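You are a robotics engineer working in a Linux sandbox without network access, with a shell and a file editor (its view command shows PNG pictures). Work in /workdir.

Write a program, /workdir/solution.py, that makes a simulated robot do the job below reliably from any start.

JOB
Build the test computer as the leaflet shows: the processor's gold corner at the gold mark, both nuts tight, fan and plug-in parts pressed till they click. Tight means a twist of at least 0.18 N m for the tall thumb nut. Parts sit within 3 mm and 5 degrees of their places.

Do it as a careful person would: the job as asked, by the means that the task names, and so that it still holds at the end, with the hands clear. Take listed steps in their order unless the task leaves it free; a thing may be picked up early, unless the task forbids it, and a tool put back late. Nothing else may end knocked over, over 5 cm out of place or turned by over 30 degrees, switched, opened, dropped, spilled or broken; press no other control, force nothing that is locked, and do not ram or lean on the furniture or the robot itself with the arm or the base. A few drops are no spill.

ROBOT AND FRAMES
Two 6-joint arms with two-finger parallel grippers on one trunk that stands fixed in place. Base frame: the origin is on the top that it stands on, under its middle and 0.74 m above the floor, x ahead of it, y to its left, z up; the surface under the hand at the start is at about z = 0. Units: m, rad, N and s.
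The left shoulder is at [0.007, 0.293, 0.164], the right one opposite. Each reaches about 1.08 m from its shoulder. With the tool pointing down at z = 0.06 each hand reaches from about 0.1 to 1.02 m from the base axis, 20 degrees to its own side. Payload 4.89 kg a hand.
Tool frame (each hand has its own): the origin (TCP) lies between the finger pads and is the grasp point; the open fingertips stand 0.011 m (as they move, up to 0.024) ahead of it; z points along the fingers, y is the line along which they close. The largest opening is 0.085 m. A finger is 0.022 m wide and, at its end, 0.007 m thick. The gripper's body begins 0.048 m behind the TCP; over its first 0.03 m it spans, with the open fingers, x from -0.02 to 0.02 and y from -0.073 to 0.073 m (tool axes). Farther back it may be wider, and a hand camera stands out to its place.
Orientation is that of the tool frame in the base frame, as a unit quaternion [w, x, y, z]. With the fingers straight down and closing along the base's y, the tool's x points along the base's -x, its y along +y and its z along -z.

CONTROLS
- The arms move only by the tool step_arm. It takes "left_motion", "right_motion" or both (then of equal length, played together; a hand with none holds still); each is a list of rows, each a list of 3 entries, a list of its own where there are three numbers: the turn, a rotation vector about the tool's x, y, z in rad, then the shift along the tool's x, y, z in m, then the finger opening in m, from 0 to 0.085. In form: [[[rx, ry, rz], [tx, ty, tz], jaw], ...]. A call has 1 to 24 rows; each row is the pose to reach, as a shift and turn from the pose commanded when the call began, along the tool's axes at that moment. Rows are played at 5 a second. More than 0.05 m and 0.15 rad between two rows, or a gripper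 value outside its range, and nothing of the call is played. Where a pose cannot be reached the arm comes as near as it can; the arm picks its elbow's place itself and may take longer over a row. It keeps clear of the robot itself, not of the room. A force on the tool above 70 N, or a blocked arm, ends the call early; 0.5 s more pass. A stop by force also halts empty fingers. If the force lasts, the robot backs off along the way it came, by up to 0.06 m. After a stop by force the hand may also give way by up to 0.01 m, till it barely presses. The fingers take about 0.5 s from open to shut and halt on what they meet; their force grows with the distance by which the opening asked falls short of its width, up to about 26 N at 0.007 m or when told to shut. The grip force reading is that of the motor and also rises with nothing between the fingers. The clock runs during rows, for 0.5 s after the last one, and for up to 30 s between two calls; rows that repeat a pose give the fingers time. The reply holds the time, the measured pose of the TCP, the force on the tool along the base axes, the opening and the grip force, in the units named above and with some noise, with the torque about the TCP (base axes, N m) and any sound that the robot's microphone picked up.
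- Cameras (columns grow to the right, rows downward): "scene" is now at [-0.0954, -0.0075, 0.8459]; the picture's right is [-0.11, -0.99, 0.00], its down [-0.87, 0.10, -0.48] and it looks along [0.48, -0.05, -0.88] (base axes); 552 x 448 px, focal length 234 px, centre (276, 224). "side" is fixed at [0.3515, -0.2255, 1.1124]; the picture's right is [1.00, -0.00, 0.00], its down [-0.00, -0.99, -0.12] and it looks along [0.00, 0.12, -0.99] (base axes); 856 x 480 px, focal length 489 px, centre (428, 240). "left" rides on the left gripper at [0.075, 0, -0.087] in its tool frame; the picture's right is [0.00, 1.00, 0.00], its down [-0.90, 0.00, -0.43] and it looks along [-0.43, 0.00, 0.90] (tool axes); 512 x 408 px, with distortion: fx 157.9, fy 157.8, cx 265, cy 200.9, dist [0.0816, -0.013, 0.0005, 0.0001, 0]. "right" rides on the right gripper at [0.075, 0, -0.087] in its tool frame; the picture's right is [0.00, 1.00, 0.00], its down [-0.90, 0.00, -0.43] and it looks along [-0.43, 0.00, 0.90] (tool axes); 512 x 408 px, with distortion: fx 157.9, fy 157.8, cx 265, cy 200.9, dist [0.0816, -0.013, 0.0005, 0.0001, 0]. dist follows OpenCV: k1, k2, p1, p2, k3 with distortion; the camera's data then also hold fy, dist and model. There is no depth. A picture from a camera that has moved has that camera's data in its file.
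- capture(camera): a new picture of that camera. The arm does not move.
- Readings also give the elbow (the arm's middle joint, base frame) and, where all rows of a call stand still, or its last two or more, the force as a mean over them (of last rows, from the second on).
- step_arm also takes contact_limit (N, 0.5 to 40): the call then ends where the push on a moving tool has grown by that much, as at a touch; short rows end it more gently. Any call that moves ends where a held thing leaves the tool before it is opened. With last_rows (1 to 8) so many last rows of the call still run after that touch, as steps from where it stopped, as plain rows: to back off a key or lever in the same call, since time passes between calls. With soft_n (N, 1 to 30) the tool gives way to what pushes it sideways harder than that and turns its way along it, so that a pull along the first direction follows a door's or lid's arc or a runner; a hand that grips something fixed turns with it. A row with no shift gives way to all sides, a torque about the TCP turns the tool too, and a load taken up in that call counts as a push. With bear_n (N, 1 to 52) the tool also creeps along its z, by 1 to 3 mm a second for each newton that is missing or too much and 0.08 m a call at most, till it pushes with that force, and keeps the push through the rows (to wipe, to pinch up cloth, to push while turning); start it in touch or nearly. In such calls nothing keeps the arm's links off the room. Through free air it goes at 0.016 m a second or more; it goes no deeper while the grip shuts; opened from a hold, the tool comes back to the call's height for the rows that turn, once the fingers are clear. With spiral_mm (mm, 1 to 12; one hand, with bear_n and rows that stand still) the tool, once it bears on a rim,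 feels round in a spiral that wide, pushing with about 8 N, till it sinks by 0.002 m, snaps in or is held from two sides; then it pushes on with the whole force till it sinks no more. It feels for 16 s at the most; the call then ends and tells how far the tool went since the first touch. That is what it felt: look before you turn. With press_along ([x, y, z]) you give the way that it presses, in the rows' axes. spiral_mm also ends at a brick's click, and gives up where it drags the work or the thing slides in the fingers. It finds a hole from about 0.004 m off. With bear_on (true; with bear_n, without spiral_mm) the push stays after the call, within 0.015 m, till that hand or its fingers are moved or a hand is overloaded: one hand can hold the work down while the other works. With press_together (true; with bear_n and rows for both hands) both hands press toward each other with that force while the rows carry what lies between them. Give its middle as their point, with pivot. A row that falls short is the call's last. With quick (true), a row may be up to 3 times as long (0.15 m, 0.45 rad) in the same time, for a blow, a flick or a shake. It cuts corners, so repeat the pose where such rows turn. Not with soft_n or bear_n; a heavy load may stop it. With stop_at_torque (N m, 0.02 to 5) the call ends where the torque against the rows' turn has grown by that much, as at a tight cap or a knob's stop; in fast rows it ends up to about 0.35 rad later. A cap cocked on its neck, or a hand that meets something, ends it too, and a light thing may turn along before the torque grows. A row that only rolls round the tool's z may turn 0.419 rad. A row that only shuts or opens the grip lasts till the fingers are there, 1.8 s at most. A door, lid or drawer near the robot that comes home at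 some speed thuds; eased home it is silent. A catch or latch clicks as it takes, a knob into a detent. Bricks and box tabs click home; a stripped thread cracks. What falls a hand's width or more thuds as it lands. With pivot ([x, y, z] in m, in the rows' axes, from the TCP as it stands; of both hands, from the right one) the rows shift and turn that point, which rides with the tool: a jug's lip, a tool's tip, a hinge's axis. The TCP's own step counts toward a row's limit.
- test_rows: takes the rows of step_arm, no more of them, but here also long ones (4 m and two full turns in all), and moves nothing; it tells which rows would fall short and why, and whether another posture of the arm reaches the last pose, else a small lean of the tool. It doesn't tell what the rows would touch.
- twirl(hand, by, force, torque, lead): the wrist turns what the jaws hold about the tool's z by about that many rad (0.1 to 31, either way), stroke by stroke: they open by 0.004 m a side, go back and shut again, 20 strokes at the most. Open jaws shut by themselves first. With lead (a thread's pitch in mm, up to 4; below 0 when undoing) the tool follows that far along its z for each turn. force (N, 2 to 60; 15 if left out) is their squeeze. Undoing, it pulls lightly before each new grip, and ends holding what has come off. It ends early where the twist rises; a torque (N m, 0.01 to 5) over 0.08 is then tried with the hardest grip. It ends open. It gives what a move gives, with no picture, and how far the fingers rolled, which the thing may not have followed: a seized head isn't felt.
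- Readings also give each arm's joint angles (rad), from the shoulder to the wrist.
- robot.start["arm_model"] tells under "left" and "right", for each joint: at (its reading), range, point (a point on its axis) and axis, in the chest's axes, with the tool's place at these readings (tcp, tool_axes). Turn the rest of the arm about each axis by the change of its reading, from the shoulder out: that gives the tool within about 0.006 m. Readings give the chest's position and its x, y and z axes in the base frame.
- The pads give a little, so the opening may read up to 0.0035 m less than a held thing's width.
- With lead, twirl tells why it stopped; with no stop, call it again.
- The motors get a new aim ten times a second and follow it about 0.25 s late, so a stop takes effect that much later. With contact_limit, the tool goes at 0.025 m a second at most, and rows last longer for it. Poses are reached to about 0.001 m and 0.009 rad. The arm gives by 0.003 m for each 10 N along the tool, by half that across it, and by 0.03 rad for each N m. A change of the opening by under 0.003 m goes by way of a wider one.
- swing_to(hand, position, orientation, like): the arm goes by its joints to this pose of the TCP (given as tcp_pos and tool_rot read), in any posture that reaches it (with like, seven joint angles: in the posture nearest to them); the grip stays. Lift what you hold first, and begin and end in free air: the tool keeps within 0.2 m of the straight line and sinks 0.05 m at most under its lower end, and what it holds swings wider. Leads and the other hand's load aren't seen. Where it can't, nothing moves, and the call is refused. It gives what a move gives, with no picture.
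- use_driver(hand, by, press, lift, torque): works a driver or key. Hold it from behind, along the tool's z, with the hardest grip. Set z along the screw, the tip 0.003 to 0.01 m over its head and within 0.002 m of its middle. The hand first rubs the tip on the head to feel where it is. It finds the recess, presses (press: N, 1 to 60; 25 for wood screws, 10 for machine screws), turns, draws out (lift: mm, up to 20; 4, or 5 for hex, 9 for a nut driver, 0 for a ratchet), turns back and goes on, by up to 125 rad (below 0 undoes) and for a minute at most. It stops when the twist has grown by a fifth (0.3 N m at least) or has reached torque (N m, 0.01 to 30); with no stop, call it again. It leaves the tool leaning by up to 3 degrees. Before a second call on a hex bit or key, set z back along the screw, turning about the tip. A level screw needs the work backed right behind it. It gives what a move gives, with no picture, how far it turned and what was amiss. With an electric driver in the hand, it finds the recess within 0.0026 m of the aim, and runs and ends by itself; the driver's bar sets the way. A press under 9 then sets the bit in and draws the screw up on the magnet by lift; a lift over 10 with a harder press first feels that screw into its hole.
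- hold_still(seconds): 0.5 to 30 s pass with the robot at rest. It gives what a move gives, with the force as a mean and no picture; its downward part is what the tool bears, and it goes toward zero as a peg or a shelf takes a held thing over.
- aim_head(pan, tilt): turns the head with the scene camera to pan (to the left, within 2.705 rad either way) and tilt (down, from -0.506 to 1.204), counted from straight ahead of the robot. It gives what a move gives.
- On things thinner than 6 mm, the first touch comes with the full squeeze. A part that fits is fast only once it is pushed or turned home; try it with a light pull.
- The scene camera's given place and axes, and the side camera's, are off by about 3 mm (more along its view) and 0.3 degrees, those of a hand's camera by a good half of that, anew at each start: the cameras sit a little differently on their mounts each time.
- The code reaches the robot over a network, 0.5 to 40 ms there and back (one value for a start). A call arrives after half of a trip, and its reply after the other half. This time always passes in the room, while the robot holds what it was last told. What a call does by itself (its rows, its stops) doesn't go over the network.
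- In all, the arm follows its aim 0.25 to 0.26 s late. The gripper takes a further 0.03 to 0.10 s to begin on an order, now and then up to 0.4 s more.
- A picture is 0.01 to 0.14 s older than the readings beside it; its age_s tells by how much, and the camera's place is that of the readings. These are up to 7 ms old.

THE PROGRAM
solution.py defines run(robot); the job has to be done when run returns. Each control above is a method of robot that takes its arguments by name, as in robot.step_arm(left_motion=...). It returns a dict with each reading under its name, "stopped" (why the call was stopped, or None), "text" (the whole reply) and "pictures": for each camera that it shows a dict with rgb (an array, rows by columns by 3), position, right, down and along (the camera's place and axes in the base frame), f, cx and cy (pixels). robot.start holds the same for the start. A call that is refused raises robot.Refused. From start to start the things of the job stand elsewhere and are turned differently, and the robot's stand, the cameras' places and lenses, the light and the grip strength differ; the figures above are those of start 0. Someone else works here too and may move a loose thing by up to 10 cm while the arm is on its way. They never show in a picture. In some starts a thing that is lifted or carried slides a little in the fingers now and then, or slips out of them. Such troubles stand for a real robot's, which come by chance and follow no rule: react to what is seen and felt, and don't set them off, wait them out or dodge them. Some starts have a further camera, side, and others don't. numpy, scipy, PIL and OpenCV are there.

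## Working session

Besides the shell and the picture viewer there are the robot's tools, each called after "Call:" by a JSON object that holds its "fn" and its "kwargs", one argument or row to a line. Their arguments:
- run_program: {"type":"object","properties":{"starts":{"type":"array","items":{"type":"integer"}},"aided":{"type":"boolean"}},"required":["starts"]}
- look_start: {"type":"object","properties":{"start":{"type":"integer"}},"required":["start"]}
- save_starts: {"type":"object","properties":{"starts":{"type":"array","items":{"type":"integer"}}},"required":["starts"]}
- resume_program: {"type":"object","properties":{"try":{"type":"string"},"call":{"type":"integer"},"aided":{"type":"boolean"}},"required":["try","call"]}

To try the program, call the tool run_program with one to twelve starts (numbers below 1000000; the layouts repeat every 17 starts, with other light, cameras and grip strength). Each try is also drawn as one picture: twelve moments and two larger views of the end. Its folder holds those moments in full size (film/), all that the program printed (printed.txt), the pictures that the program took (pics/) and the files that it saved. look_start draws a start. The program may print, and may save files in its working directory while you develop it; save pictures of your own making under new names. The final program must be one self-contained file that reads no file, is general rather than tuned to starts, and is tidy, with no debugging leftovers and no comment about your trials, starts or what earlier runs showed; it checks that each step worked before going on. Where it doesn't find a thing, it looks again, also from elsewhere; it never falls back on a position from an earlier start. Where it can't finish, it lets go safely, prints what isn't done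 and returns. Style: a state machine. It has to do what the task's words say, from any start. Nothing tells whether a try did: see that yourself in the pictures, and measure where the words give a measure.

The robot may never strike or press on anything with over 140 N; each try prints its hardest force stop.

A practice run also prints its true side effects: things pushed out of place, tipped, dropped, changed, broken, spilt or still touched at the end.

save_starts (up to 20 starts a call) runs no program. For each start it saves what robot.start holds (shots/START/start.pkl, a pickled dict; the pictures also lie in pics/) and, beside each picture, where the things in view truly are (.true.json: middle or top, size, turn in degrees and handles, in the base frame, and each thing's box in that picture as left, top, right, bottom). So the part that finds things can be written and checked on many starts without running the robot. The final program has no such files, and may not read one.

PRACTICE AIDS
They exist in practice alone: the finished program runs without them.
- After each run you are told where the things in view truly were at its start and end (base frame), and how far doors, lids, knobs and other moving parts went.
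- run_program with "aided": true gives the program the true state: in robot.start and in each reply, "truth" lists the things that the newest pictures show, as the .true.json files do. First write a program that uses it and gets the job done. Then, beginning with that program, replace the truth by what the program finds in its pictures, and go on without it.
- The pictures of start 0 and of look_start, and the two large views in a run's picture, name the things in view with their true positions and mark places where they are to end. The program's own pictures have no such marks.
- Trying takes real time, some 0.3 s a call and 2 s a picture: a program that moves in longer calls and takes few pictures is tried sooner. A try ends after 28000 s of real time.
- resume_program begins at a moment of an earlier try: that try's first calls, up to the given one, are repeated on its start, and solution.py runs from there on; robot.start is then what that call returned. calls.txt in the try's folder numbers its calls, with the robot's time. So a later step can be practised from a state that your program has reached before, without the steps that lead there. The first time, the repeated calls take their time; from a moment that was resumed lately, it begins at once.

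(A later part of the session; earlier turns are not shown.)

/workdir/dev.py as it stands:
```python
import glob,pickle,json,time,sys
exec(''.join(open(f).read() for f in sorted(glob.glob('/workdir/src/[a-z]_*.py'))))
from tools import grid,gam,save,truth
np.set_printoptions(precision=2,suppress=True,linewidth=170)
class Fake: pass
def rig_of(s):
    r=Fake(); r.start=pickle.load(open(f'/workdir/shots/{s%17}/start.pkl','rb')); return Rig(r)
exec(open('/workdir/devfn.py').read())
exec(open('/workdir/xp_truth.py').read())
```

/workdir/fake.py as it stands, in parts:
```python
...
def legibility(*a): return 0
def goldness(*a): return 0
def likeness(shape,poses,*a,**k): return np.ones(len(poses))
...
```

```bash
cd /workdir && sed -n 301,520p src/k_job.py; cat xp_log.py; cat xp6.py
```

```text
        if hand.move(above, 9, contact_limit=4):  # it has swung in the fingers
            hand.lift(15)
        self.check_hold()
        self.watched = self.cell.watch(hand.other, [raised(hand.tool, -lead - 14), raised(hand.tool, 30)])
        return self.aim

    def look_with_both(self):
        return [self.hand.look()] + ([self.hand.other.look()] if self.watched else [])

    def aim(self):
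        hand, cell = self.hand, self.cell
        self.check_hold()
        views = self.look_with_both()
        if not cell.measure_load(hand, views):
            raise Trouble("it is not seen in the fingers")
        cell.measure_board(views)
        if self.choose_seat([self.seat()]):
            return self.insert
        return self.carry_over if self.choose_seat(self.bench.seats(self.part)) else self.regrip

    def insert(self):
        """Lower the part till it bears, and feel for the way in if it has met the rim."""
        hand, design = self.hand, self.part.design
        goal = self.seat() @ shift(*DITHER[self.misses % len(DITHER)], 0) @ inverse(hand.carried)
        foot, start = carry(hand.carried, design.foot), design.lead + 2
        for _ in range(3):
            hand.settle(raised(goal, start), foot, (0.45, 0.45, 1.5))
            hand.lift(-start - 4, 2, contact_limit=4)
            self.check_hold()
            if hand.offset(goal, foot)[:2].max() < 1 or self.height() < 3 and design.fastening != CLICKED:
                break
            start = min(start, self.height() + 3.5)
        hand.bear(5)
        if self.height() > design.entered:
            hand.bear(10, spiral_mm=3)
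        if self.height() > design.entered:
            return self.withdraw
        return self.push_home if design.fastening == CLICKED else self.release

    def listen(self):
        """Tells whether the part is fast: a click says that it has gone home, a pop that it has come loose."""
        sounds, self.rig.heard = self.rig.heard, ""
        if "snap" in sounds or "pop" in sounds:
            self.part.fast = sounds.rfind("snap") > sounds.rfind("pop")
        return self.part.fast

    def press(self, forces, sways=(0,) * 5):
        """Press ever harder till the part clicks. Tells whether it has."""
        for force in forces:
            if not self.listen() and not (self.hand.part and self.height() < -2.5):
                self.hand.bear(force, sways)
        return self.listen()

    def push_home(self):
        """Press the part in. If it slides in the fingers instead but is well in its socket, the thumb will do the rest."""
        hand, design = self.hand, self.part.design
        if self.press((10, 16, 21), SWAYS if design.leans.sum() == 1 else (0,) * 5):
            return self.release
        hand.ease()
        seen = self.cell.measure_load(hand, self.look_with_both())
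        way = carry(hand.load, design.foot) - carry(self.seat(), design.foot)
        return self.release if seen and abs(way[:, :2]).max() < 2 and -1.5 < way[:, 2].mean() < 3.2 else self.withdraw

    def withdraw(self):
        self.misses += 1
        self.hand.ease()
        self.hand.lift(self.part.design.lead + 14 - self.height())
        if self.misses % len(DITHER) == 0:
            raise Trouble("it does not go in")
        return self.show if self.part.design is BUZZER and self.misses % 2 == 0 else self.aim

    def release(self):
        hand, part, seat = self.hand, self.part, self.seat()
        spare = self.put.opening - hand.grip.width
        hand.ease()
        if part.design.leans.any():
            hand.draw(seat @ inverse(hand.carried), part.design.leans)
            if spare < 7:  # fingers that spring open would knock its neighbour askew
                hand.set_jaw(hand.opening - 1)
                hand.lift(8, 4)
        part.pose = raised(seat, self.height() if part.design.fastening == SCREWED else 0)
        hand.let_go(hand.opening + spare)
        return self.screw if part.design.fastening == SCREWED else self.check

    def come_above(self, grips, pose):
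        """Bring a hand above one of the grips on the part. Returns that Reach."""
        ways = reaches(self.cell.hands, self.part.design, grips, [pose], self.bench.things(self.part), 1)
        if not ways:
            raise Trouble("there is no room above it")
        way = min(ways, key=lambda way: way.cost + 2 * (way.hand is not self.hand))
        self.hand, self.watched = way.hand, False
        self.cell.park(way.hand.other)
        self.cell.go(way.hand, raised(way.tool, 30), way.grip.width and way.grip.width + 9)
        return way

    def screw(self):
        """Run the nut down with long strokes of the wrist, then tighten it."""
        part = self.part
        seat = self.bench.seats(part)[0]
        height = part.pose[2, 3] - seat[2, 3]
        way = self.come_above(part.design.from_above(NUT_HEAD, 8), raised(seat, height))
        hand, sense = way.hand, way.hand.arm.axes[5] @ way.hand.arm.tool[:3, 2]
        self.reach_in(hand, way.tool)
        for _ in range(int(height / NUT_PITCH)):
            hand.roll(-2.9 - sense * hand.joints[5])
            hand.set_jaw(0)
            stopped = not hand.pinches(way.grip) or hand.roll(5.8, stop_at_torque=0.12)
            hand.set_jaw(NUT_HEAD + 9)
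            if stopped:
                break
            hand.lift(-NUT_PITCH * 5.8 / (2 * np.pi))
        for _ in range(3):
            reply = self.rig.call("twirl", hand=hand.side, by=12, force=15, torque=NUT_TORQUE, lead=NUT_PITCH)
            hand.aim = hand.tool
            if reply["stopped"]:
                break
        part.pose, part.fast = seat, "torque asked for" in str(reply["stopped"])
        hand.let_go(NUT_HEAD + 9)
        return self.check

    def thumb(self):
        """With the tips of the shut fingers on the highest end of the part, draw it upright and press it home."""
        part, design = self.part, self.part.design
        part.thumbings += 1
        seat = self.bench.seat_near(part, part.pose)
        ways = carry(part.pose, design.crown) - carry(seat, design.crown)
        high = ways[:, 2] > ways[:, 2].max() - 1
        way, end = ways[high].mean(0), design.crown[high].mean(0) - design.top
        above = self.come_above(design.from_above(0, -1), shift(*way) @ seat @ shift(*end))
        hand = above.hand
        hand.settle(raised(above.tool, 5), fingertips(0), (1, 1, 2))
        hand.lift(-14, 2, contact_limit=3)
        upright = shift(*-way) @ hand.tool
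        hand.bear(5)
        hand.draw(upright, design.leans)
        hand.bear(20)
        self.press((28, 36))
        hand.bear(5)
        hand.draw(upright, design.leans)
        hand.lift(55)
        hand.set_jaw(WIDE)
        part.pose = seat
        return self.check

    def check(self):
        """See whether the part sits at its place; in doubt, take a closer look."""
        part = self.part
        views = self.look_with_both()
        self.cell.measure_board(views)
        fast = self.listen() or part.design.fastening == LAID
        expected = part.pose
        credibility, part.pose = self.cell.measure_seated(part, views)
        if not (fast and credibility > CREDIBLE and self.bench.sits_right(part)):
            part.pose = expected
            return self.inspect
        part.fitted = True
        part.pose = self.bench.seat_near(part, part.pose)
        return self.next_part

    def review(self):
        """See that the plug-in parts have not been pushed askew since they were fitted."""
        self.reviews += 1
        views = []
        for part in self.bench.parts:
            if part.design.fastening == CLICKED and part.design is not FAN and self.reviews <= 3:
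                if not (views and all(view.sees_well(part.middle + part.design.size * Z / 2) for view in views)):
                    views = self.cell.close_views(part)
                    self.cell.measure_board(views)
                if views:
                    credibility, pose = self.cell.measure_seated(part, views)
                    part.pose = pose if credibility > CREDIBLE else part.pose
                    part.fitted = credibility > CREDIBLE and self.bench.sits_right(part)
        return self.finish if all(part.fitted for part in self.bench.parts) else self.next_part

    # Ending, well or badly

    def recover(self):
        """Get back to a known state after a step that has not worked."""
        part = self.part
        if part is None:
            return self.survey if not self.reviews else self.review
        for hand in self.cell.hands:
            if hand.force[2] > 6:
                hand.lift(25)
            if hand.part:
                hand.set_jaw(0)
                if hand.holding:
                    self.hand = hand
                    if not hand.pinches(hand.grip):
                        return self.set_down
                    return self.show if self.troubles % 2 and self.choose_seat(self.bench.seats(part)) else self.regrip
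                self.last_seen, hand.part = hand.load, None
                hand.lift(max(0, 120 - hand.aim[2, 3]))
        return self.find if part.pose is None else self.inspect

    def give_up(self):
        for self.hand in self.cell.hands:
            if self.hand.holding:
                try:
                    self.set_down()
                except Trouble:
                    self.hand.lift(-self.hand.aim[2, 3], contact_limit=3)
                    self.hand.let_go(self.hand.opening + 10)
        return self.finish

    def finish(self):
        for hand in sorted(self.cell.hands, key=lambda hand: hand is self.hand):
            self.cell.park(hand)
        return None


def run(robot):
    Job(robot).run()


# ======== development logging (not part of the program) ========
import sys,pickle,time,traceback,os
cv2.setNumThreads(1)
np.set_printoptions(precision=1,suppress=True,linewidth=200)
LOG=[]; TAG=['start']; OUT=open('detail.txt','w',buffering=1); T0=time.time()
def say(*a): print(*a,file=OUT)
STD=('time_s','_tcp_pos','_tool_rot','_force','_torque','_opening','_joint','_elbow','joints allow','hardest press','stops so far','chest ','head pan','mean force')
_call=Rig.call
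def call(self,control,**a):
    r=_call(self,control,**a); self.last=r
    h=self.left if ('left_motion' in a or a.get('hand')=='left') else self.right
    extra=[l.replace('the force on the tool changed by as much as was asked; the commanded pose is now the measured one','TOUCH')[:260] for l in r['text'].split('\n') if l and not any(k in l.split(':')[0] for k in STD)]
    self.n=getattr(self,'n',0)+1; j=getattr(self,'job',None); off=''
    if j and h.part and j.put and TAG[0].split()[0] in('insert','push_home','straighten','release'): off=str(difference(h.load,j.seat()))+str(near_truth(r,carry(h.load,h.part.design.middle),0))
    if j and j.bench.board is not None:
        lean={}
        for t in r.get('truth') or []:
            c=carry(inverse(j.bench.board),np.array(t['centre'])*1e3)
            if t['name']=='memory module' and abs(c[0]-2)<4 and c[2]<41.5 and -125<c[1]<-50: lean[int(round((-38-c[1])/20))]=t['tilt']
        old=self.__dict__.setdefault('lean',{})
        if any(abs(v-old.get(k,0))>=2 for k,v in lean.items()): old.update(lean); say('    LEAN #%d'%self.n,TAG[0],dict(sorted(old.items())))
    if extra or TAG[0].split()[0] in('insert','push_home','screw','release','thumb','hand_over','straighten') or max(abs(h.force))>4:
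        say('     #%d'%self.n,h.side[0],'t%.0f'%r['time_s'],off or h.tool[:3,3],'F',h.force,{k:v for k,v in a.items() if k in('bear_n','spiral_mm','soft_n')} or '','o%.1f'%h.opening,extra or '')
    return r
Rig.call=call
_View=View.__init__
def _vinit(self,picture,hand,tool,arms):
    _View(self,picture,hand,tool,arms); rig=hand.rig; rig.n=getattr(rig,'n',0)+1
    b=rig.job.bench
    LOG.append(dict(tag=TAG[0],n=rig.n,side=hand.side,picture={k:v for k,v in picture.items() if k!='truth'},tool=tool,hands={h.side:dict(tool=h.tool,opening=h.opening,joints=h.joints,mount=h.mount,part=h.part and h.part.name,carried=h.carried) for h in rig.hands},
      truth=getattr(rig,'truth',None),bench=dict(kit=b.kit,board=b.board,leaflet=b.leaflet,poses=[p.pose for p in b.parts],fitted=[p.fitted for p in b.parts])))
View.__init__=_vinit
class Spy:
    def __init__(self,robot): self.r=robot
    def __getattr__(self,k): return getattr(self.r,k)
    def capture(self,**a):
        r=self.r.capture(**a); self.rig.truth=r.get('truth'); return r
def near_truth(rig,middle,full=1,r=15):
    T=[t for t in (rig.get('truth') if isinstance(rig,dict) else getattr(rig,'truth',None)) or [] if norm(np.array(t['centre'])*1e3-middle)<r and 'kitting' not in t['name']]
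    return ''.join(' e-t%s y%d t%d'%(middle-np.array(t['centre'])*1e3,t['yaw'],t['tilt']) for t in sorted(T,key=lambda t:norm(np.array(t['centre'])*1e3-middle))[:1])
def wrap(cls,name,after=None,before=None):
    f=getattr(cls,name)
    def g(self,*a,**k):
        s=before and before(self,*a,**k); r=f(self,*a,**k)
        if after: after(self,r,s,*a,**k)
        return r
    g.__name__=name; setattr(cls,name,g)
def desc(w):
    if w is None: return '-'
    g=w.grip; return '%s w%.0f o%.0f c%.1f+%.1f tip%s z%s y%s'%(w.hand.side[0],g.width,w.opening,g.cost,w.cost,carry(g.pose,[0,0,tip_depth(g.width)]).round(0),g.pose[:3,2].round(1),g.pose[:3,1].round(1))
def enter(name):
    def before(self):
        TAG[0]=name+' '+(self.part.name if self.part else ''); say(TAG[0],'#%d t%.0f real%.0f'%(getattr(self.rig,'n',0),getattr(self.rig,'last',{'time_s':0})['time_s'],time.time()-T0))
    return before
for n_,f_ in list(vars(Job).items()):
    if callable(f_) and n_ not in('__init__','run','begin_afresh','check_hold','press','seat','height','look_with_both','demand','ease','listen') and f_.__code__.co_argcount==1: wrap(Job,n_,before=enter(n_))
wrap(Job,'judge',lambda s,r,_: s.bench.astray(s.part)[0]<15 and say('    astray %.1f %.1f'%s.bench.astray(s.part)))
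wrap(Job,'plan',lambda s,r,_: say('   ',desc(s.pick),'->',desc(s.put),'' if s.meeting is None else 'PASS'))
wrap(Cell,'calibrate',lambda s,r,_,*a: say('    cal %.2f'%r,untwist(s.bench.board).round(2).tolist(),[untwist(inverse(MOUNT)@h.mount).round(2).tolist() for h in s.hands]))
wrap(Cell,'take_stock',lambda s,r,_,*a,**k: [say('    stock',p.name,None if p.pose is None else p.middle) for p in s.bench.parts if not p.fitted and p.holder is None])
wrap(Cell,'measure',lambda s,r,_,p,T,V: say('    measure',p.name,'%.2f'%r[0],difference(r[1],T),['%.2f'%likeness(p.design.shape,r[1][None],[v])[0] for v in V],'tilt %.0f'%np.degrees(np.arccos(np.clip(r[1][2,2],-1,1))),near_truth(s.rig,carry(r[1],p.design.middle))))
def _load(s,r,old,h,V):
    say('    load',r,difference(h.carried,old),['%.2f'%likeness(h.part.design.shape,(V[0].tool@h.carried)[None],[v])[0] for v in V],near_truth(s.rig,carry(V[0].tool@h.carried,h.part.design.middle)))
wrap(Cell,'measure_load',_load,lambda s,h,V:h.carried)
wrap(Cell,'measure_board',lambda s,r,old,V: say('    board',difference(s.bench.board,old).round(2)[[0,1,5]].tolist(),difference(s.bench.board,s.bench.kit).round(2)[[0,1,5]].tolist()),lambda s,V:s.bench.board)
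wrap(Cell,'measure_pins',lambda s,r,old,h: say('    pins',r,untwist(inverse(old)@h.carried)[5].round(0),'est yaw %.0f'%np.degrees(np.arctan2(h.load[1,0],h.load[0,0])),near_truth(s.rig,carry(h.load,h.part.design.middle))),lambda s,h:h.carried)
wrap(Cell,'recognise',lambda s,r,_,p,V: say('    cred %.2f doubt %.2f'%(r,p.doubt),p.middle,'tilt %.0f'%np.degrees(np.arccos(np.clip(p.pose[2,2],-1,1))),near_truth(s.rig,p.middle)))
wrap(Cell,'measure_seated',lambda s,r,_,p,V: say('    seated',p.name,'cred %.2f'%r[0],difference(r[1],s.bench.seat_near(p,r[1])),near_truth(s.rig,carry(r[1],p.design.middle))))
wrap(Cell,'guesses',lambda s,r,_,p,V,pl,*a,**k: len(pl)>200 and say('    guesses',p.name,*[carry(T,p.design.middle).round(0) for T in r]))
_print=print
def print(*a,**k):
    if 'file' not in k: _print('!!',*a,file=OUT)
    e=sys.exc_info()[1]
    if e is not None and not isinstance(e,Trouble): _print('!! BUG',traceback.format_exc()[-700:],file=OUT); _print('BUG',traceback.format_exc()[-400:])
    _print(*a,**k)
def run(robot):
    spy=Spy(robot); job=Job(spy); spy.rig=job.rig; job.rig.job=job
    try: job.run()
    finally:
        pickle.dump(dict(log=LOG,start={k:v for k,v in robot.start.items() if k!='pictures'},mounts={h.side:h.mount for h in job.cell.hands},board=job.bench.board),open('log.pkl','wb'))

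# experiment: skip some parts
SKIP=%s
_survey=Job.survey
def survey(self):
    r=_survey(self)
    for k in SKIP: self.bench.parts[k].fitted=True
    _mb=Bench.move_board
    def mb(b,board):
        keep=[(b.parts[k],b.parts[k].pose) for k in SKIP]; _mb(b,board)
        for p,T in keep: p.pose=T
    Bench.move_board=mb
    _sr=Bench.sits_right
    Bench.sits_right=lambda b,p: b.parts.index(p) in SKIP or _sr(b,p)
    return r
Job.survey=survey
```

```bash
cd /workdir && grep -q "def sharpness" fake.py || sed -i 's/^def goldness(\*a): return 0/def goldness(*a): return 0\ndef sharpness(*a): return 1/' fake.py; export OMP_NUM_THREADS=1 OPENBLAS_NUM_THREADS=1; (timeout 550 python3 fake.py 0 > /tmp/o0.txt 2>&1 &) ; timeout 550 python3 fake.py 4 > /tmp/o4.txt 2>&1; sleep 5; cat /tmp/o0.txt /tmp/o4.txt; grep -c . /tmp/fake0.txt /tmp/fake4.txt; grep -h '!!' /tmp/fake0.txt /tmp/fake4.txt | head
```

```text
The test computer is built.
0 sim 670 pics 134 cpu 45
The test computer is built.
4 sim 669 pics 134 cpu 45
/tmp/fake0.txt:525
/tmp/fake4.txt:530
!! The test computer is built.
!! 0 sim 670 pics 134 cpu 45
!! The test computer is built.
!! 4 sim 669 pics 134 cpu 45
```

Call:
{"fn": "run_program", "kwargs": {
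  "starts": [1,4,9,12],
  "aided": true
}}

```text
start 1: the program ran to its end; ended at 1174 s after 683 calls; force stops 0; side effects: none; picture: runs/020_start1/film.png
truly, at the start (base frame, m): salvaged processor middle [0.215, 0.155, 0.02], turned -90.0 degrees; copper block middle [0.215, 0.225, 0.022], turned -90.0 degrees; finned cooler middle [0.435, 0.123, 0.027], turned 102.0 degrees; backup battery middle [0.223, -0.4, 0.019], turned 16.0 degrees; tall thumb nut middle [0.365, 0.155, 0.027], turned 90.0 degrees; tall thumb nut middle [0.435, 0.238, 0.027], turned 44.0 degrees; cooling fan middle [0.344, 0.389, 0.008], turned 171.0 degrees; memory module middle [0.265, -0.264, 0.025], turned -90.0 degrees; memory module middle [0.265, -0.224, 0.025], turned -90.0 degrees; memory module middle [0.265, -0.304, 0.025], turned -90.0 degrees; memory module middle [0.265, -0.344, 0.025], turned -90.0 degrees; network card middle [0.345, -0.396, 0.014], turned 154.0 degrees; buzzer middle [0.136, 0.206, 0.008], turned 77.0 degrees; disk drive middle [0.4, 0.29, 0.058], turned -90.0 degrees; leaflet middle [0.612, -0.027, 0.133], turned -94.0 degrees; computer kitting board middle [0.325, -0.035, 0.016], turned -90.0 degrees
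truly, at the end (base frame, m): salvaged processor middle [0.314, -0.007, 0.028], turned -90.0 degrees; copper block middle [0.315, -0.007, 0.035], turned -90.0 degrees; finned cooler middle [0.315, -0.007, 0.057], turned 90.0 degrees; backup battery middle [0.208, 0.0, 0.031], turned -89.0 degrees; tall thumb nut middle [0.314, 0.04, 0.063], turned -4.0 degrees; tall thumb nut middle [0.315, -0.054, 0.063], turned -48.0 degrees; cooling fan middle [0.315, -0.007, 0.076], turned 0.0 degrees; memory module middle [0.282, -0.093, 0.039], turned -90.0 degrees; memory module middle [0.282, -0.113, 0.039], turned -90.0 degrees; memory module middle [0.282, -0.133, 0.039], turned -90.0 degrees; memory module middle [0.282, -0.153, 0.039], turned -90.0 degrees; network card middle [0.245, 0.01, 0.049], turned -90.0 degrees; buzzer middle [0.219, -0.068, 0.033], turned -90.0 degrees; disk drive middle [0.307, 0.082, 0.07], turned -90.0 degrees; scrap tray middle [0.195, 0.645, 0.013], turned -92.0 degrees; red thumb nut middle [0.325, 0.722, 0.083], turned -90.0 degrees
The test computer is built.

start 4: the program ran to its end; ended at 1150 s after 676 calls; force stops 0; side effects: none; picture: runs/020_start4/film.png
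truly, at the start (base frame, m): salvaged processor middle [0.215, 0.205, 0.02], turned -90.0 degrees; copper block middle [0.215, 0.275, 0.022], turned -90.0 degrees; finned cooler middle [0.464, 0.205, 0.027], turned 98.0 degrees; backup battery middle [0.485, -0.327, 0.017], turned 20.0 degrees; tall thumb nut middle [0.389, 0.188, 0.027], turned 110.0 degrees; tall thumb nut middle [0.309, 0.275, 0.027], turned 110.0 degrees; cooling fan middle [0.292, 0.428, 0.008], turned 87.0 degrees; memory module middle [0.265, -0.214, 0.025], turned -90.0 degrees; memory module middle [0.265, -0.174, 0.025], turned -90.0 degrees; memory module middle [0.265, -0.254, 0.025], turned -90.0 degrees; memory module middle [0.265, -0.294, 0.025], turned -90.0 degrees; network card middle [0.162, -0.207, 0.007], turned -79.0 degrees; buzzer middle [0.451, 0.134, 0.017], turned -18.0 degrees; disk drive middle [0.4, 0.34, 0.058], turned -90.0 degrees; leaflet middle [0.621, -0.022, 0.133], turned -89.0 degrees
truly, at the end (base frame, m): salvaged processor middle [0.315, 0.043, 0.028], turned -90.0 degrees; copper block middle [0.315, 0.043, 0.035], turned -90.0 degrees; finned cooler middle [0.315, 0.043, 0.057], turned 90.0 degrees; backup battery middle [0.485, -0.327, 0.017], turned 20.0 degrees; tall thumb nut middle [0.389, 0.188, 0.027], turned 110.0 degrees; tall thumb nut middle [0.391, 0.254, 0.027], turned 14.0 degrees; cooling fan middle [0.292, 0.428, 0.008], turned 87.0 degrees; memory module middle [0.265, -0.214, 0.025], turned -90.0 degrees; memory module middle [0.265, -0.174, 0.025], turned -90.0 degrees; memory module middle [0.265, -0.254, 0.025], turned -90.0 degrees; memory module middle [0.265, -0.294, 0.025], turned -90.0 degrees; network card middle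 [0.162, -0.208, 0.007], turned -78.0 degrees; buzzer middle [0.451, 0.134, 0.017], turned -18.0 degrees; disk drive middle [0.4, 0.341, 0.058], turned -90.0 degrees; computer test bed middle [0.28, 0.015, 0.031], turned -90.0 degrees; scrap tray middle [0.195, 0.695, 0.013], turned -92.0 degrees
nut 1: it has slipped in the fingers, or out of them
nut 1: the left hand was stopped on its way
nut 1: it has slipped in the fingers, or out of them
nut 1: it has slipped in the fingers, or out of them
Not done: nut 1, nut 2, fan, memory module 1, memory module 2, memory module 3, memory module 4, network card, buzzer, battery, disk drive

start 9: the program ran to its end; ended at 1212 s after 716 calls; force stops 0; side effects: none; picture: runs/020_start9/film.png
truly, at the start (base frame, m): salvaged processor middle [0.265, 0.105, 0.02], turned -90.0 degrees; copper block middle [0.265, 0.175, 0.022], turned -90.0 degrees; finned cooler middle [0.169, 0.169, 0.019], turned -80.0 degrees; backup battery middle [0.479, -0.462, 0.019], turned 46.0 degrees; tall thumb nut middle [0.483, 0.075, 0.027], turned -102.0 degrees; tall thumb nut middle [0.449, 0.138, 0.027], turned 11.0 degrees; cooling fan middle [0.366, 0.332, 0.008], turned 81.0 degrees; memory module middle [0.315, -0.314, 0.025], turned -90.0 degrees; memory module middle [0.315, -0.274, 0.025], turned -90.0 degrees; memory module middle [0.315, -0.354, 0.025], turned -90.0 degrees; memory module middle [0.315, -0.394, 0.025], turned -90.0 degrees; network card middle [0.362, -0.48, 0.01], turned -115.0 degrees; buzzer middle [0.182, 0.018, 0.009], turned 43.0 degrees; disk drive middle [0.45, 0.24, 0.058], turned -90.0 degrees; leaflet middle [0.656, -0.143, 0.133], turned -86.0 degrees
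truly, at the end (base frame, m): salvaged processor middle [0.365, -0.057, 0.028], turned -90.0 degrees; copper block middle [0.365, -0.056, 0.035], turned -90.0 degrees; finned cooler middle [0.366, -0.057, 0.057], turned -90.0 degrees; backup battery middle [0.258, -0.05, 0.031], turned 90.0 degrees; tall thumb nut middle [0.365, -0.01, 0.063], turned 178.0 degrees; tall thumb nut middle [0.365, -0.104, 0.063], turned -88.0 degrees; cooling fan middle [0.366, -0.057, 0.076], turned -90.0 degrees; memory module middle [0.332, -0.143, 0.039], turned -90.0 degrees; memory module middle [0.332, -0.162, 0.039], turned -90.0 degrees; memory module middle [0.332, -0.183, 0.04], turned -90.0 degrees; memory module middle [0.332, -0.203, 0.039], turned -90.0 degrees; network card middle [0.295, -0.04, 0.049], turned -90.0 degrees; buzzer middle [0.269, -0.119, 0.033], turned 90.0 degrees; disk drive middle [0.357, 0.032, 0.07], turned -90.0 degrees; scrap tray middle [0.245, 0.595, 0.013], turned -92.0 degrees; red thumb nut middle [0.375, 0.672, 0.083], turned -90.0 degrees
The test computer is built.

start 12: the program ran to its end; ended at 1241 s after 685 calls; force stops 0; side effects: none; picture: runs/020_start12/film.png
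truly, at the start (base frame, m): salvaged processor middle [0.215, 0.155, 0.02], turned -90.0 degrees; copper block middle [0.215, 0.225, 0.022], turned -90.0 degrees; finned cooler middle [0.118, 0.21, 0.019], turned -129.0 degrees; backup battery middle [0.502, -0.3, 0.015], turned -162.0 degrees; tall thumb nut middle [0.414, 0.086, 0.027], turned -101.0 degrees; tall thumb nut middle [0.4, 0.23, 0.027], turned -80.0 degrees; cooling fan middle [0.304, 0.255, 0.021], turned 148.0 degrees; memory module middle [0.265, -0.264, 0.025], turned -90.0 degrees; memory module middle [0.265, -0.224, 0.025], turned -90.0 degrees; memory module middle [0.265, -0.304, 0.025], turned -90.0 degrees; memory module middle [0.265, -0.344, 0.025], turned -90.0 degrees; network card middle [0.415, -0.062, 0.014], turned 95.0 degrees; buzzer middle [0.269, 0.365, 0.008], turned 119.0 degrees; disk drive middle [0.4, 0.29, 0.058], turned -90.0 degrees; leaflet middle [0.603, 0.009, 0.133], turned -91.0 degrees; computer kitting board middle [0.325, -0.035, 0.016], turned -90.0 degrees
truly, at the end (base frame, m): salvaged processor middle [0.314, -0.006, 0.028], turned -90.0 degrees; copper block middle [0.314, -0.006, 0.035], turned -90.0 degrees; finned cooler middle [0.315, -0.007, 0.057], turned -90.0 degrees; backup battery middle [0.209, 0.0, 0.031], turned -90.0 degrees; tall thumb nut middle [0.315, 0.041, 0.063], turned 170.0 degrees; tall thumb nut middle [0.315, -0.053, 0.063], turned -130.0 degrees; cooling fan middle [0.315, -0.007, 0.076], turned 0.0 degrees; memory module middle [0.282, -0.093, 0.039], turned -90.0 degrees; memory module middle [0.282, -0.112, 0.039], turned -90.0 degrees; memory module middle [0.282, -0.132, 0.039], turned -90.0 degrees; memory module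 middle [0.282, -0.152, 0.039], turned -90.0 degrees; network card middle [0.245, 0.011, 0.049], turned -90.0 degrees; buzzer middle [0.219, -0.067, 0.033], turned -90.0 degrees; disk drive middle [0.308, 0.083, 0.07], turned -90.0 degrees; scrap tray middle [0.195, 0.645, 0.013], turned -92.0 degrees; red thumb nut middle [0.325, 0.722, 0.083], turned -90.0 degrees
The test computer is built.
```

```bash
cd /workdir; cat lg.sh; grep -n "next_part\|!!" runs/020_start4/detail.txt | head -40; awk '/^next_part cooler/{f=1} f' runs/020_start4/detail.txt | cut -c1-190 | head -150
```

```text
# lg.sh run from to
python3 - "$@" <<'P'
import sys,re,os
run,a,b=(sys.argv[1:]+[''])[:3]; W=int(os.environ.get('W',200)); on=False; out=[]; st=''
for l in open(f'/workdir/runs/{run}/detail.txt'):
    l=l.rstrip()
    if re.search(a,l): on=True
    if on and b and re.search(b,l): break
    if not on: continue
    if not l.startswith((' ','!')): st=l.split()[0]
    if l.startswith('    settled'):
        n=int(l.split()[-1]); 
        if st in('insert','hand_over'):
            del out[len(out)-n:len(out)-1]
        continue
    if re.match('    stock|next_part|plan |approach|grasp|carry_over|release|aim|    board|push_home',l): continue
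    if st=='screw' and l.startswith('     #') and '[' not in l.split(' o')[-1]: continue
    if st=='release' and l.startswith('     #') and 'heard' not in l: continue
    if l.startswith('    measure') and not os.environ.get('M') and st!='check': continue
    l=re.sub(r'stopped in row \d+ \(\w+ hand\): the force on the tool changed by as much as was asked.*','TOUCH',l)
    l=re.sub(r'stopped in row \d+ \(\w+ hand\):','S:',l); l=re.sub(r"the \w+ tool went since the first touch: \[.*?\]',",'',l); l=re.sub(r' real\d+','',l)
    l=re.sub(r"\['hardest press.*?stops so far: .'\]|'hardest press.*?stops so far: .',? ?",'',l)
    l=re.sub(r' +',' ',l).replace('[ ','[').replace(' ]',']').replace("'",'').replace('-0. ','0 ').replace('. ',' ').replace('.]',']').replace('bear_n: ','b').replace(', spiral_mm: ',' sp')
    l=re.sub(r' t\d{2,} ',' ',l).replace('it sank and bears again, or is held from both sides','SANK')
    out.append(l[:W])
print('\n'.join(out))
P
17:next_part  #42 t49 real149
52:next_part processor #76 t128 real217
83:next_part copper block #107 t178 real267
118:next_part cooler #135 t227 real322
137:!! nut 1: it has slipped in the fingers, or out of them
141:!! nut 1: the left hand was stopped on its way
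272:!! nut 1: it has slipped in the fingers, or out of them
463:!! nut 1: it has slipped in the fingers, or out of them
477:!! Not done: nut 1, nut 2, fan, memory module 1, memory module 2, memory module 3, memory module 4, network card, buzzer, battery, disk drive
next_part cooler #135 t227 real322
inspect nut 1 #135 t227 real322
    measure nut 1 -0.02 [-1.5 -0.6  0.2 -1.3  0.6 -0. ] ['-0.04', '-0.03'] tilt 0 
    measure nut 1 0.05 [-0.9  0.1 -0.   0.6  0.3 -0. ] ['0.14', '-0.03'] tilt 15 
    measure nut 1 0.34 [-0.3 -0.1  0.8  0.8  6.3 -0.2] ['0.28', '0.43'] tilt 77 
    cred 0.12 doubt 0.00 [291.8 280.   19.4] tilt 77 
find nut 1 #140 t234 real329
    guesses nut 1 [375. 301.  27.] [204. 252.  20.] [206. 189.  24.]
inspect nut 1 #148 t242 real342
    measure nut 1 0.86 [ 0.3 -1.  -0.1  3.3  0.3  0.1] ['0.54', '0.83'] tilt 180  e-t[0.2 0.4 0.1] y103 t180
    measure nut 1 0.86 [-0.1 -0.2 -0.6  0.8 -0.3  0.1] ['0.55', '0.81'] tilt 180  e-t[0.2 0.4 0.1] y103 t180
    measure nut 1 0.88 [ 0.3 -0.3 -0.5  1.5  0.7  0. ] ['0.59', '0.85'] tilt 180  e-t[0.2 0.4 0.1] y103 t180
    cred 0.86 doubt 0.00 [375.2 301.4  27.1] tilt 180  e-t[0.2 0.4 0.1] y103 t180
judge nut 1 #152 t250 real351
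plan nut 1 #152 t250 real351
    l w25 o41 c5.3+2.7 tip[ 0.  0. 36.] z[0. 0. 1.] y[-0.7  0.7  0. ] -> - 
approach nut 1 #152 t250 real361
    measure nut 1 0.90 [ 0.  -0.  -0.  -0.   0.   0.1] ['0.53', '0.83', '0.80'] tilt 180  e-t[0.3 0.4 0. ] y103 t180
grasp nut 1 #154 t265 real369
!! nut 1: it has slipped in the fingers, or out of them
recover nut 1 #161 t275 real377
set_down nut 1 #162 t276 real379
     #163 l t279 [388.5 288.7 111.8] F [0.2 0.3 0.1]  o0.0 ['stopped in row 9 (left hand): the held thing left the tool; the commanded pose is now the measured one']
!! nut 1: the left hand was stopped on its way
recover nut 1 #163 t279 real383
find nut 1 #165 t280 real385
    guesses nut 1 [375. 301.  27.] [262. 244.  31.]
inspect nut 1 #173 t286 real394
    measure nut 1 0.85 [ 0.2 -0.1  0.1  0.8  1.1 -0. ] ['0.56', '0.85'] tilt 180  e-t[-0.3 -0.  -0.1] y118 t180
    measure nut 1 0.85 [-0.1 -0.3 -0.1  1.3 -0.1 -0. ] ['0.56', '0.85'] tilt 180  e-t[-0.4 -0.  -0.1] y118 t180
    measure nut 1 0.90 [ 0.1 -0.1 -0.5  0.4  0.2 -0. ] ['0.61', '0.85'] tilt 180  e-t[-0.3 -0.  -0.1] y118 t180
    measure nut 1 0.24 [ 0.6 -0.   0.3 -0.2  0.5  0.8] ['0.35', '0.26'] tilt 100 
    cred 0.85 doubt 0.00 [374.7 301.   26.9] tilt 180  e-t[-0.3 -0.  -0.1] y118 t180
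judge nut 1 #177 t292 real401
plan nut 1 #177 t292 real401
    l w25 o41 c5.3+2.9 tip[ 0.  0. 36.] z[0. 0. 1.] y[-0.9 -0.5  0. ] -> - 
approach nut 1 #177 t292 real410
    measure nut 1 0.92 [ 0.  -0.  -0.1 -0.   0.  -0. ] ['0.55', '0.87', '0.86'] tilt 180  e-t[-0.3 -0.1 -0.2] y118 t180
grasp nut 1 #179 t306 real421
set_down nut 1 #183 t313 real425
     #186 l t322 [422.  247.5  34. ] F [-0.2 -0.2  1.2]  o25.9 ["stopped in row 8 (left hand): the force on the tool changed by as much as was asked; the commanded pose now lies on the row's
inspect nut 1 #188 t325 real437
    measure nut 1 0.58 [ 0.1 -0.   0.4 -0.   0.1 -0. ] ['0.37', '0.62'] tilt 180  e-t[0.  0.4 0.1] y-62 t180
    measure nut 1 0.59 [ 0.4  0.1  0.1 -0.4  0.6 -0. ] ['0.37', '0.63'] tilt 180  e-t[0.  0.4 0.1] y-62 t180
    measure nut 1 0.61 [ 0.1  0.4 -0.3 -1.1 -0.1  0. ] ['0.39', '0.64'] tilt 180  e-t[ 0.1  0.4 -0.1] y-62 t180
    cred 0.58 doubt 0.00 [422.  247.4  27.1] tilt 180  e-t[0.  0.4 0.1] y-62 t180
find nut 1 #193 t328 real442
    guesses nut 1 [298. 155.  23.] [292. 198.  30.]
inspect nut 1 #203 t338 real455
    measure nut 1 0.02 [ 0.1 -1.  -0.9  1.2  1.6  0.6] ['0.01', '0.01'] tilt 58 
    measure nut 1 0.15 [ 0.   1.  -0.5  0.8  0.2  1.1] ['0.18', '0.09'] tilt 62 
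    measure nut 1 0.36 [-1.7  0.  -0.8 -1.8  6.7 -2.4] ['0.29', '0.47'] tilt 77 
    measure nut 1 0.37 [ 1.7 -0.  -0.4 -0.1 -1.7 -2.5] ['0.32', '0.46'] tilt 77 
    cred 0.13 doubt 0.00 [289.  164.1  17.6] tilt 77 
find nut 1 #208 t346 real464
inspect nut 1 #208 t346 real464
    measure nut 1 0.07 [ 0.7  1.3 -0.  -0.1 -0.5 -0.3] ['0.14', '0.00'] tilt 143 
    measure nut 1 0.19 [ 0.   0.1 -0.1 -0.2  0.4  0.2] ['0.19', '0.19'] tilt 152 
    measure nut 1 0.51 [ 0.3  0.4 -0.  -0.2 -0.  -0.1] ['0.53', '0.47'] tilt 93 
    cred 0.12 doubt 0.00 [290.4 197.5  20.8] tilt 93 
find nut 1 #213 t349 real469
    guesses nut 1 [451.  94.  19.] [ 426. -358.   21.] [ 368. -154.   21.]
inspect nut 1 #237 t375 real500
    measure nut 1 0.52 [ 0.1  0.8  2.1 -0.1  1.7  0.5] ['0.68', '0.35'] tilt 74 
    measure nut 1 0.46 [ -0.3  -3.9  -1.  -12.1   3.1  -1. ] ['0.30', '0.39'] tilt 77 
    measure nut 1 0.73 [-0.1  0.1 -0.4  0.1  0.5 -0.3] ['0.72', '0.73'] tilt 74 
    measure nut 1 0.32 [ -0.6  -2.5   0.3 -10.7   2.6  -1.4] ['0.28', '0.35'] tilt 77 
    cred 0.30 doubt 0.00 [451.5  98.9  18.2] tilt 74 
find nut 1 #243 t391 real510
inspect nut 1 #243 t391 real510
    measure nut 1 0.21 [ 0.6 -0.4  0.8 -1.   2.   1.1] ['-0.07', '0.48'] tilt 72 
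    measure nut 1 0.51 [ 1.6 -1.8  1.2 -1.2  0.8  2. ] ['0.17', '0.28'] tilt 69 
    measure nut 1 0.41 [ 0.3 -1.5 -3.1 -3.   0.1  0.1] ['0.49', '0.32'] tilt 73 
    measure nut 1 0.29 [ 0.4  0.2  1.7 -0.1 -0.6  1.2] ['0.13', '0.47'] tilt 81 
    cred 0.29 doubt 0.00 [ 425.4 -348.7   21.3] tilt 81 
find nut 1 #250 t401 real519
inspect nut 1 #250 t401 real519
    measure nut 1 0.34 [-1.7  0.   1.2 -5.2 -0.9  1.7] ['0.30', '0.34'] tilt 71 
    measure nut 1 0.19 [ 0.1  2.6  1.  -1.9 -0.   0.1] ['0.16', '0.22'] tilt 76 
    measure nut 1 0.10 [-1.6  3.1  0.7 -1.8  0.2 -0.7] ['0.13', '0.09'] tilt 71 
    measure nut 1 0.22 [ 1.7  1.3  4.7 -4.3 -2.4  0.1] ['0.19', '0.24'] tilt 77 
    cred 0.30 doubt 0.00 [ 366.1 -153.4   20.6] tilt 71 
find nut 1 #255 t407 real524
    guesses nut 1 [456. -62.  21.] [455. 158.  21.] [456.  20.  21.] [ 200. -319.   20.]
inspect nut 1 #280 t445 real558
    measure nut 1 0.71 [ 0.8 -1.6  2.3  0.1  2.3  2.1] ['0.69', '0.73'] tilt 92 
    measure nut 1 0.70 [ 0.2  0.   0.8  0.   0.4 -0.1] ['0.69', '0.69'] tilt 93 
    measure nut 1 0.72 [ 0.2 -0.   2.8 -0.1  0.2 -1.2] ['0.71', '0.72'] tilt 93 
    cred 0.35 doubt 0.00 [456.3 -62.6  22.4] tilt 92 
find nut 1 #285 t454 real567
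inspect nut 1 #285 t454 real567
    measure nut 1 0.08 [ 0.1  0.1 -0.4 -0.1  0.6 -2.1] ['0.01', '0.12'] tilt 92 
    measure nut 1 0.82 [-0.1 -0.1 -0.1  0.2 -0.2 -0.9] ['0.67', '0.72'] tilt 75 
    measure nut 1 0.32 [-0.4  3.3 -0.1  8.8  4.1  1.6] ['0.34', '0.25'] tilt 77 
    measure nut 1 0.44 [-0.5 -0.8  0.4 -0.1 -0.5  0.4] ['0.39', '0.47'] tilt 75 
    cred 0.22 doubt 0.00 [447.9 142.8  32.9] tilt 75 
find nut 1 #292 t466 real576
inspect nut 1 #292 t466 real576
    measure nut 1 -0.01 [ 0.2 -1.1  0.2  0.   2.   0.1] ['0.01', '-0.02'] tilt 93 
    measure nut 1 0.73 [-0.2 -0.2 -0.2  0.   0.1 -0. ] ['0.72', '0.72'] tilt 75 
    measure nut 1 0.71 [-0.2 -0.1  0.5  0.1  0.3 -0.3] ['0.71', '0.70'] tilt 76 
    measure nut 1 0.52 [-1.  -2.7  1.2 -9.2  1.9 -2.3] ['0.37', '0.65'] tilt 77 
    cred 0.29 doubt 0.00 [451.   22.1  22.7] tilt 75 
find nut 1 #297 t470 real581
    guesses nut 1 [422. 247.  27.] [450.   9.  20.] [450. -41.  21.]
inspect nut 1 #321 t496 real608
    measure nut 1 0.80 [ 0.2 -0.8 -0.3  1.5 -0.1 -0.1] ['0.73', '0.68'] tilt 180  e-t[ 0.   0.  -0.4] y-62 t180
    measure nut 1 0.81 [-0.2 -0.4 -0.3  0.1 -0.2  0.1] ['0.73', '0.69'] tilt 180  e-t[ 0.  -0.  -0.4] y-62 t180
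    measure nut 1 0.79 [ 0.  -0.3 -0.3  0.3  0.  -0.1] ['0.72', '0.69'] tilt 180  e-t[-0.   0.  -0.4] y-62 t180
    cred 0.80 doubt 0.00 [422.  247.   26.6] tilt 180  e-t[ 0.   0.  -0.4] y-62 t180
    measure nut 2 0.75 [-2.8  1.5 -0.2  2.3  4.2  0. ] ['0.64', '0.77'] tilt 0  e-t[ 0.3 -0.2  0.3] y110 t0
judge nut 1 #327 t511 real617
plan nut 1 #327 t511 real617
    l w25 o41 c5.3+2.8 tip[ 0.  0. 36.] z[0. 0. 1.] y[ 0.9 -0.5  0. ] -> - 
approach nut 1 #327 t511 real637
    measure nut 1 0.68 [-0.   0.1 -0.  -0.   0.  -0.1] ['0.73', '0.68', '0.35'] tilt 180  e-t[-0.   0.1 -0.4] y-62 t180
grasp nut 1 #329 t532 real645
set_down nut 1 #335 t541 real650
     #337 l t548 [423.1 246.2  32. ] F [-0.3 -0.4  1.1]  o25.6 ["stopped in row 8 (left hand): the force on the tool changed by as much as was asked; the commanded pose now lies on the row's
inspect nut 1 #339 t550 real657
    measure nut 1 0.69 [-0.3 -0.4 -0.1  0.1  0.1  0. ] ['0.59', '0.61'] tilt 180  e-t[ 0.6 -0.7 -0.4] y65 t180
    measure nut 1 0.71 [ 0.2 -1.5  0.6  3.4  0.3 -0.1] ['0.60', '0.63'] tilt 180  e-t[ 0.6 -0.7 -0.4] y65 t180
    measure nut 1 0.76 [-0.2 -0.6 -0.2  0.7 -1.   0. ] ['0.63', '0.71'] tilt 180  e-t[ 0.6 -0.7 -0.4] y65 t180
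    cred 0.69 doubt 0.00 [422.6 246.3  26.6] tilt 180  e-t[ 0.6 -0.7 -0.4] y65 t180
find nut 1 #343 t553 real661
    guesses nut 1 [288. 198.  28.] [456. 114.  20.]
inspect nut 1 #351 t562 real671
    measure nut 1 0.15 [-0.5 -0.8 -0.8  2.5 -0.1 -0.1] ['0.15', '0.14'] tilt 117 
    measure nut 1 0.52 [-0.5  0.1  0.8 -1.   0.   0.3] ['0.56', '0.55'] tilt 91 
    measure nut 1 0.49 [ 0.7  0.1 -0.7 -1.1  0.   0.4] ['0.52', '0.59'] tilt 91 
    measure nut 1 0.14 [-0.2 -2.5  1.   1.7  0.1  0.4] ['0.16', '0.11'] tilt 66 
    cred 0.15 doubt 0.00 [289.9 201.3  22.1] tilt 91 
find nut 1 #355 t568 real676
inspect nut 1 #355 t568 real676
    measure nut 1 0.52 [0.3 0.5 1.6 0.1 2.6 2.3] ['0.69', '0.33'] tilt 92 
    measure nut 1 0.36 [0.1 0.  0.3 0.  1.7 0.5] ['0.37', '0.34'] tilt 92 
    measure nut 1 0.70 [-0.1 -0.2  0.3  0.   0.6  0.8] ['0.70', '0.69'] tilt 92 
    measure nut 1 0.63 [ 0.  -0.7 -0.9  0.  -0.1  0.6] ['0.68', '0.55'] tilt 92  e-t[  5.1 -11.4   3.4] y-18 t91
    cred 0.34 doubt 0.00 [456.1 103.5  21.8] tilt 92 
find nut 1 #360 t574 real681
    guesses nut 1 [422. 246.  27.] [450.  51.  20.] [451. 164.  20.] [437. 364.  24.]
inspect nut 1 #384 t600 real708
    measure nut 1 0.80 [-0.5 -0.5 -0.4  1.3 -0.7  0.1] ['0.70', '0.69'] tilt 180  e-t[ 0.2 -0.7 -0.4] y65 t180
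    measure nut 1 0.79 [ 0.2 -0.  -0.3 -0.3  0.7  0.1] ['0.70', '0.68'] tilt 180  e-t[ 0.2 -0.6 -0.4] y65 t180
    measure nut 1 0.82 [ 0.1 -0.1 -0.1  0.1  0.3  0.1] ['0.74', '0.71'] tilt 180  e-t[ 0.2 -0.6 -0.4] y65 t180
    measure nut 1 0.42 [-0.3  1.1 -0.1  0.8 -0.2 -1.7] ['0.22', '0.62'] tilt 65 
    cred 0.80 doubt 0.00 [422.2 246.3  26.6] tilt 180  e-t[ 0.2 -0.7 -0.4] y65 t180
    measure nut 2 0.76 [-2.6  1.3 -0.4  1.9  3.9  0.1] ['0.64', '0.79'] tilt 0  e-t[ 0.  -0.2  0.2] y110 t0
judge nut 1 #390 t614 real716
plan nut 1 #390 t614 real716
```

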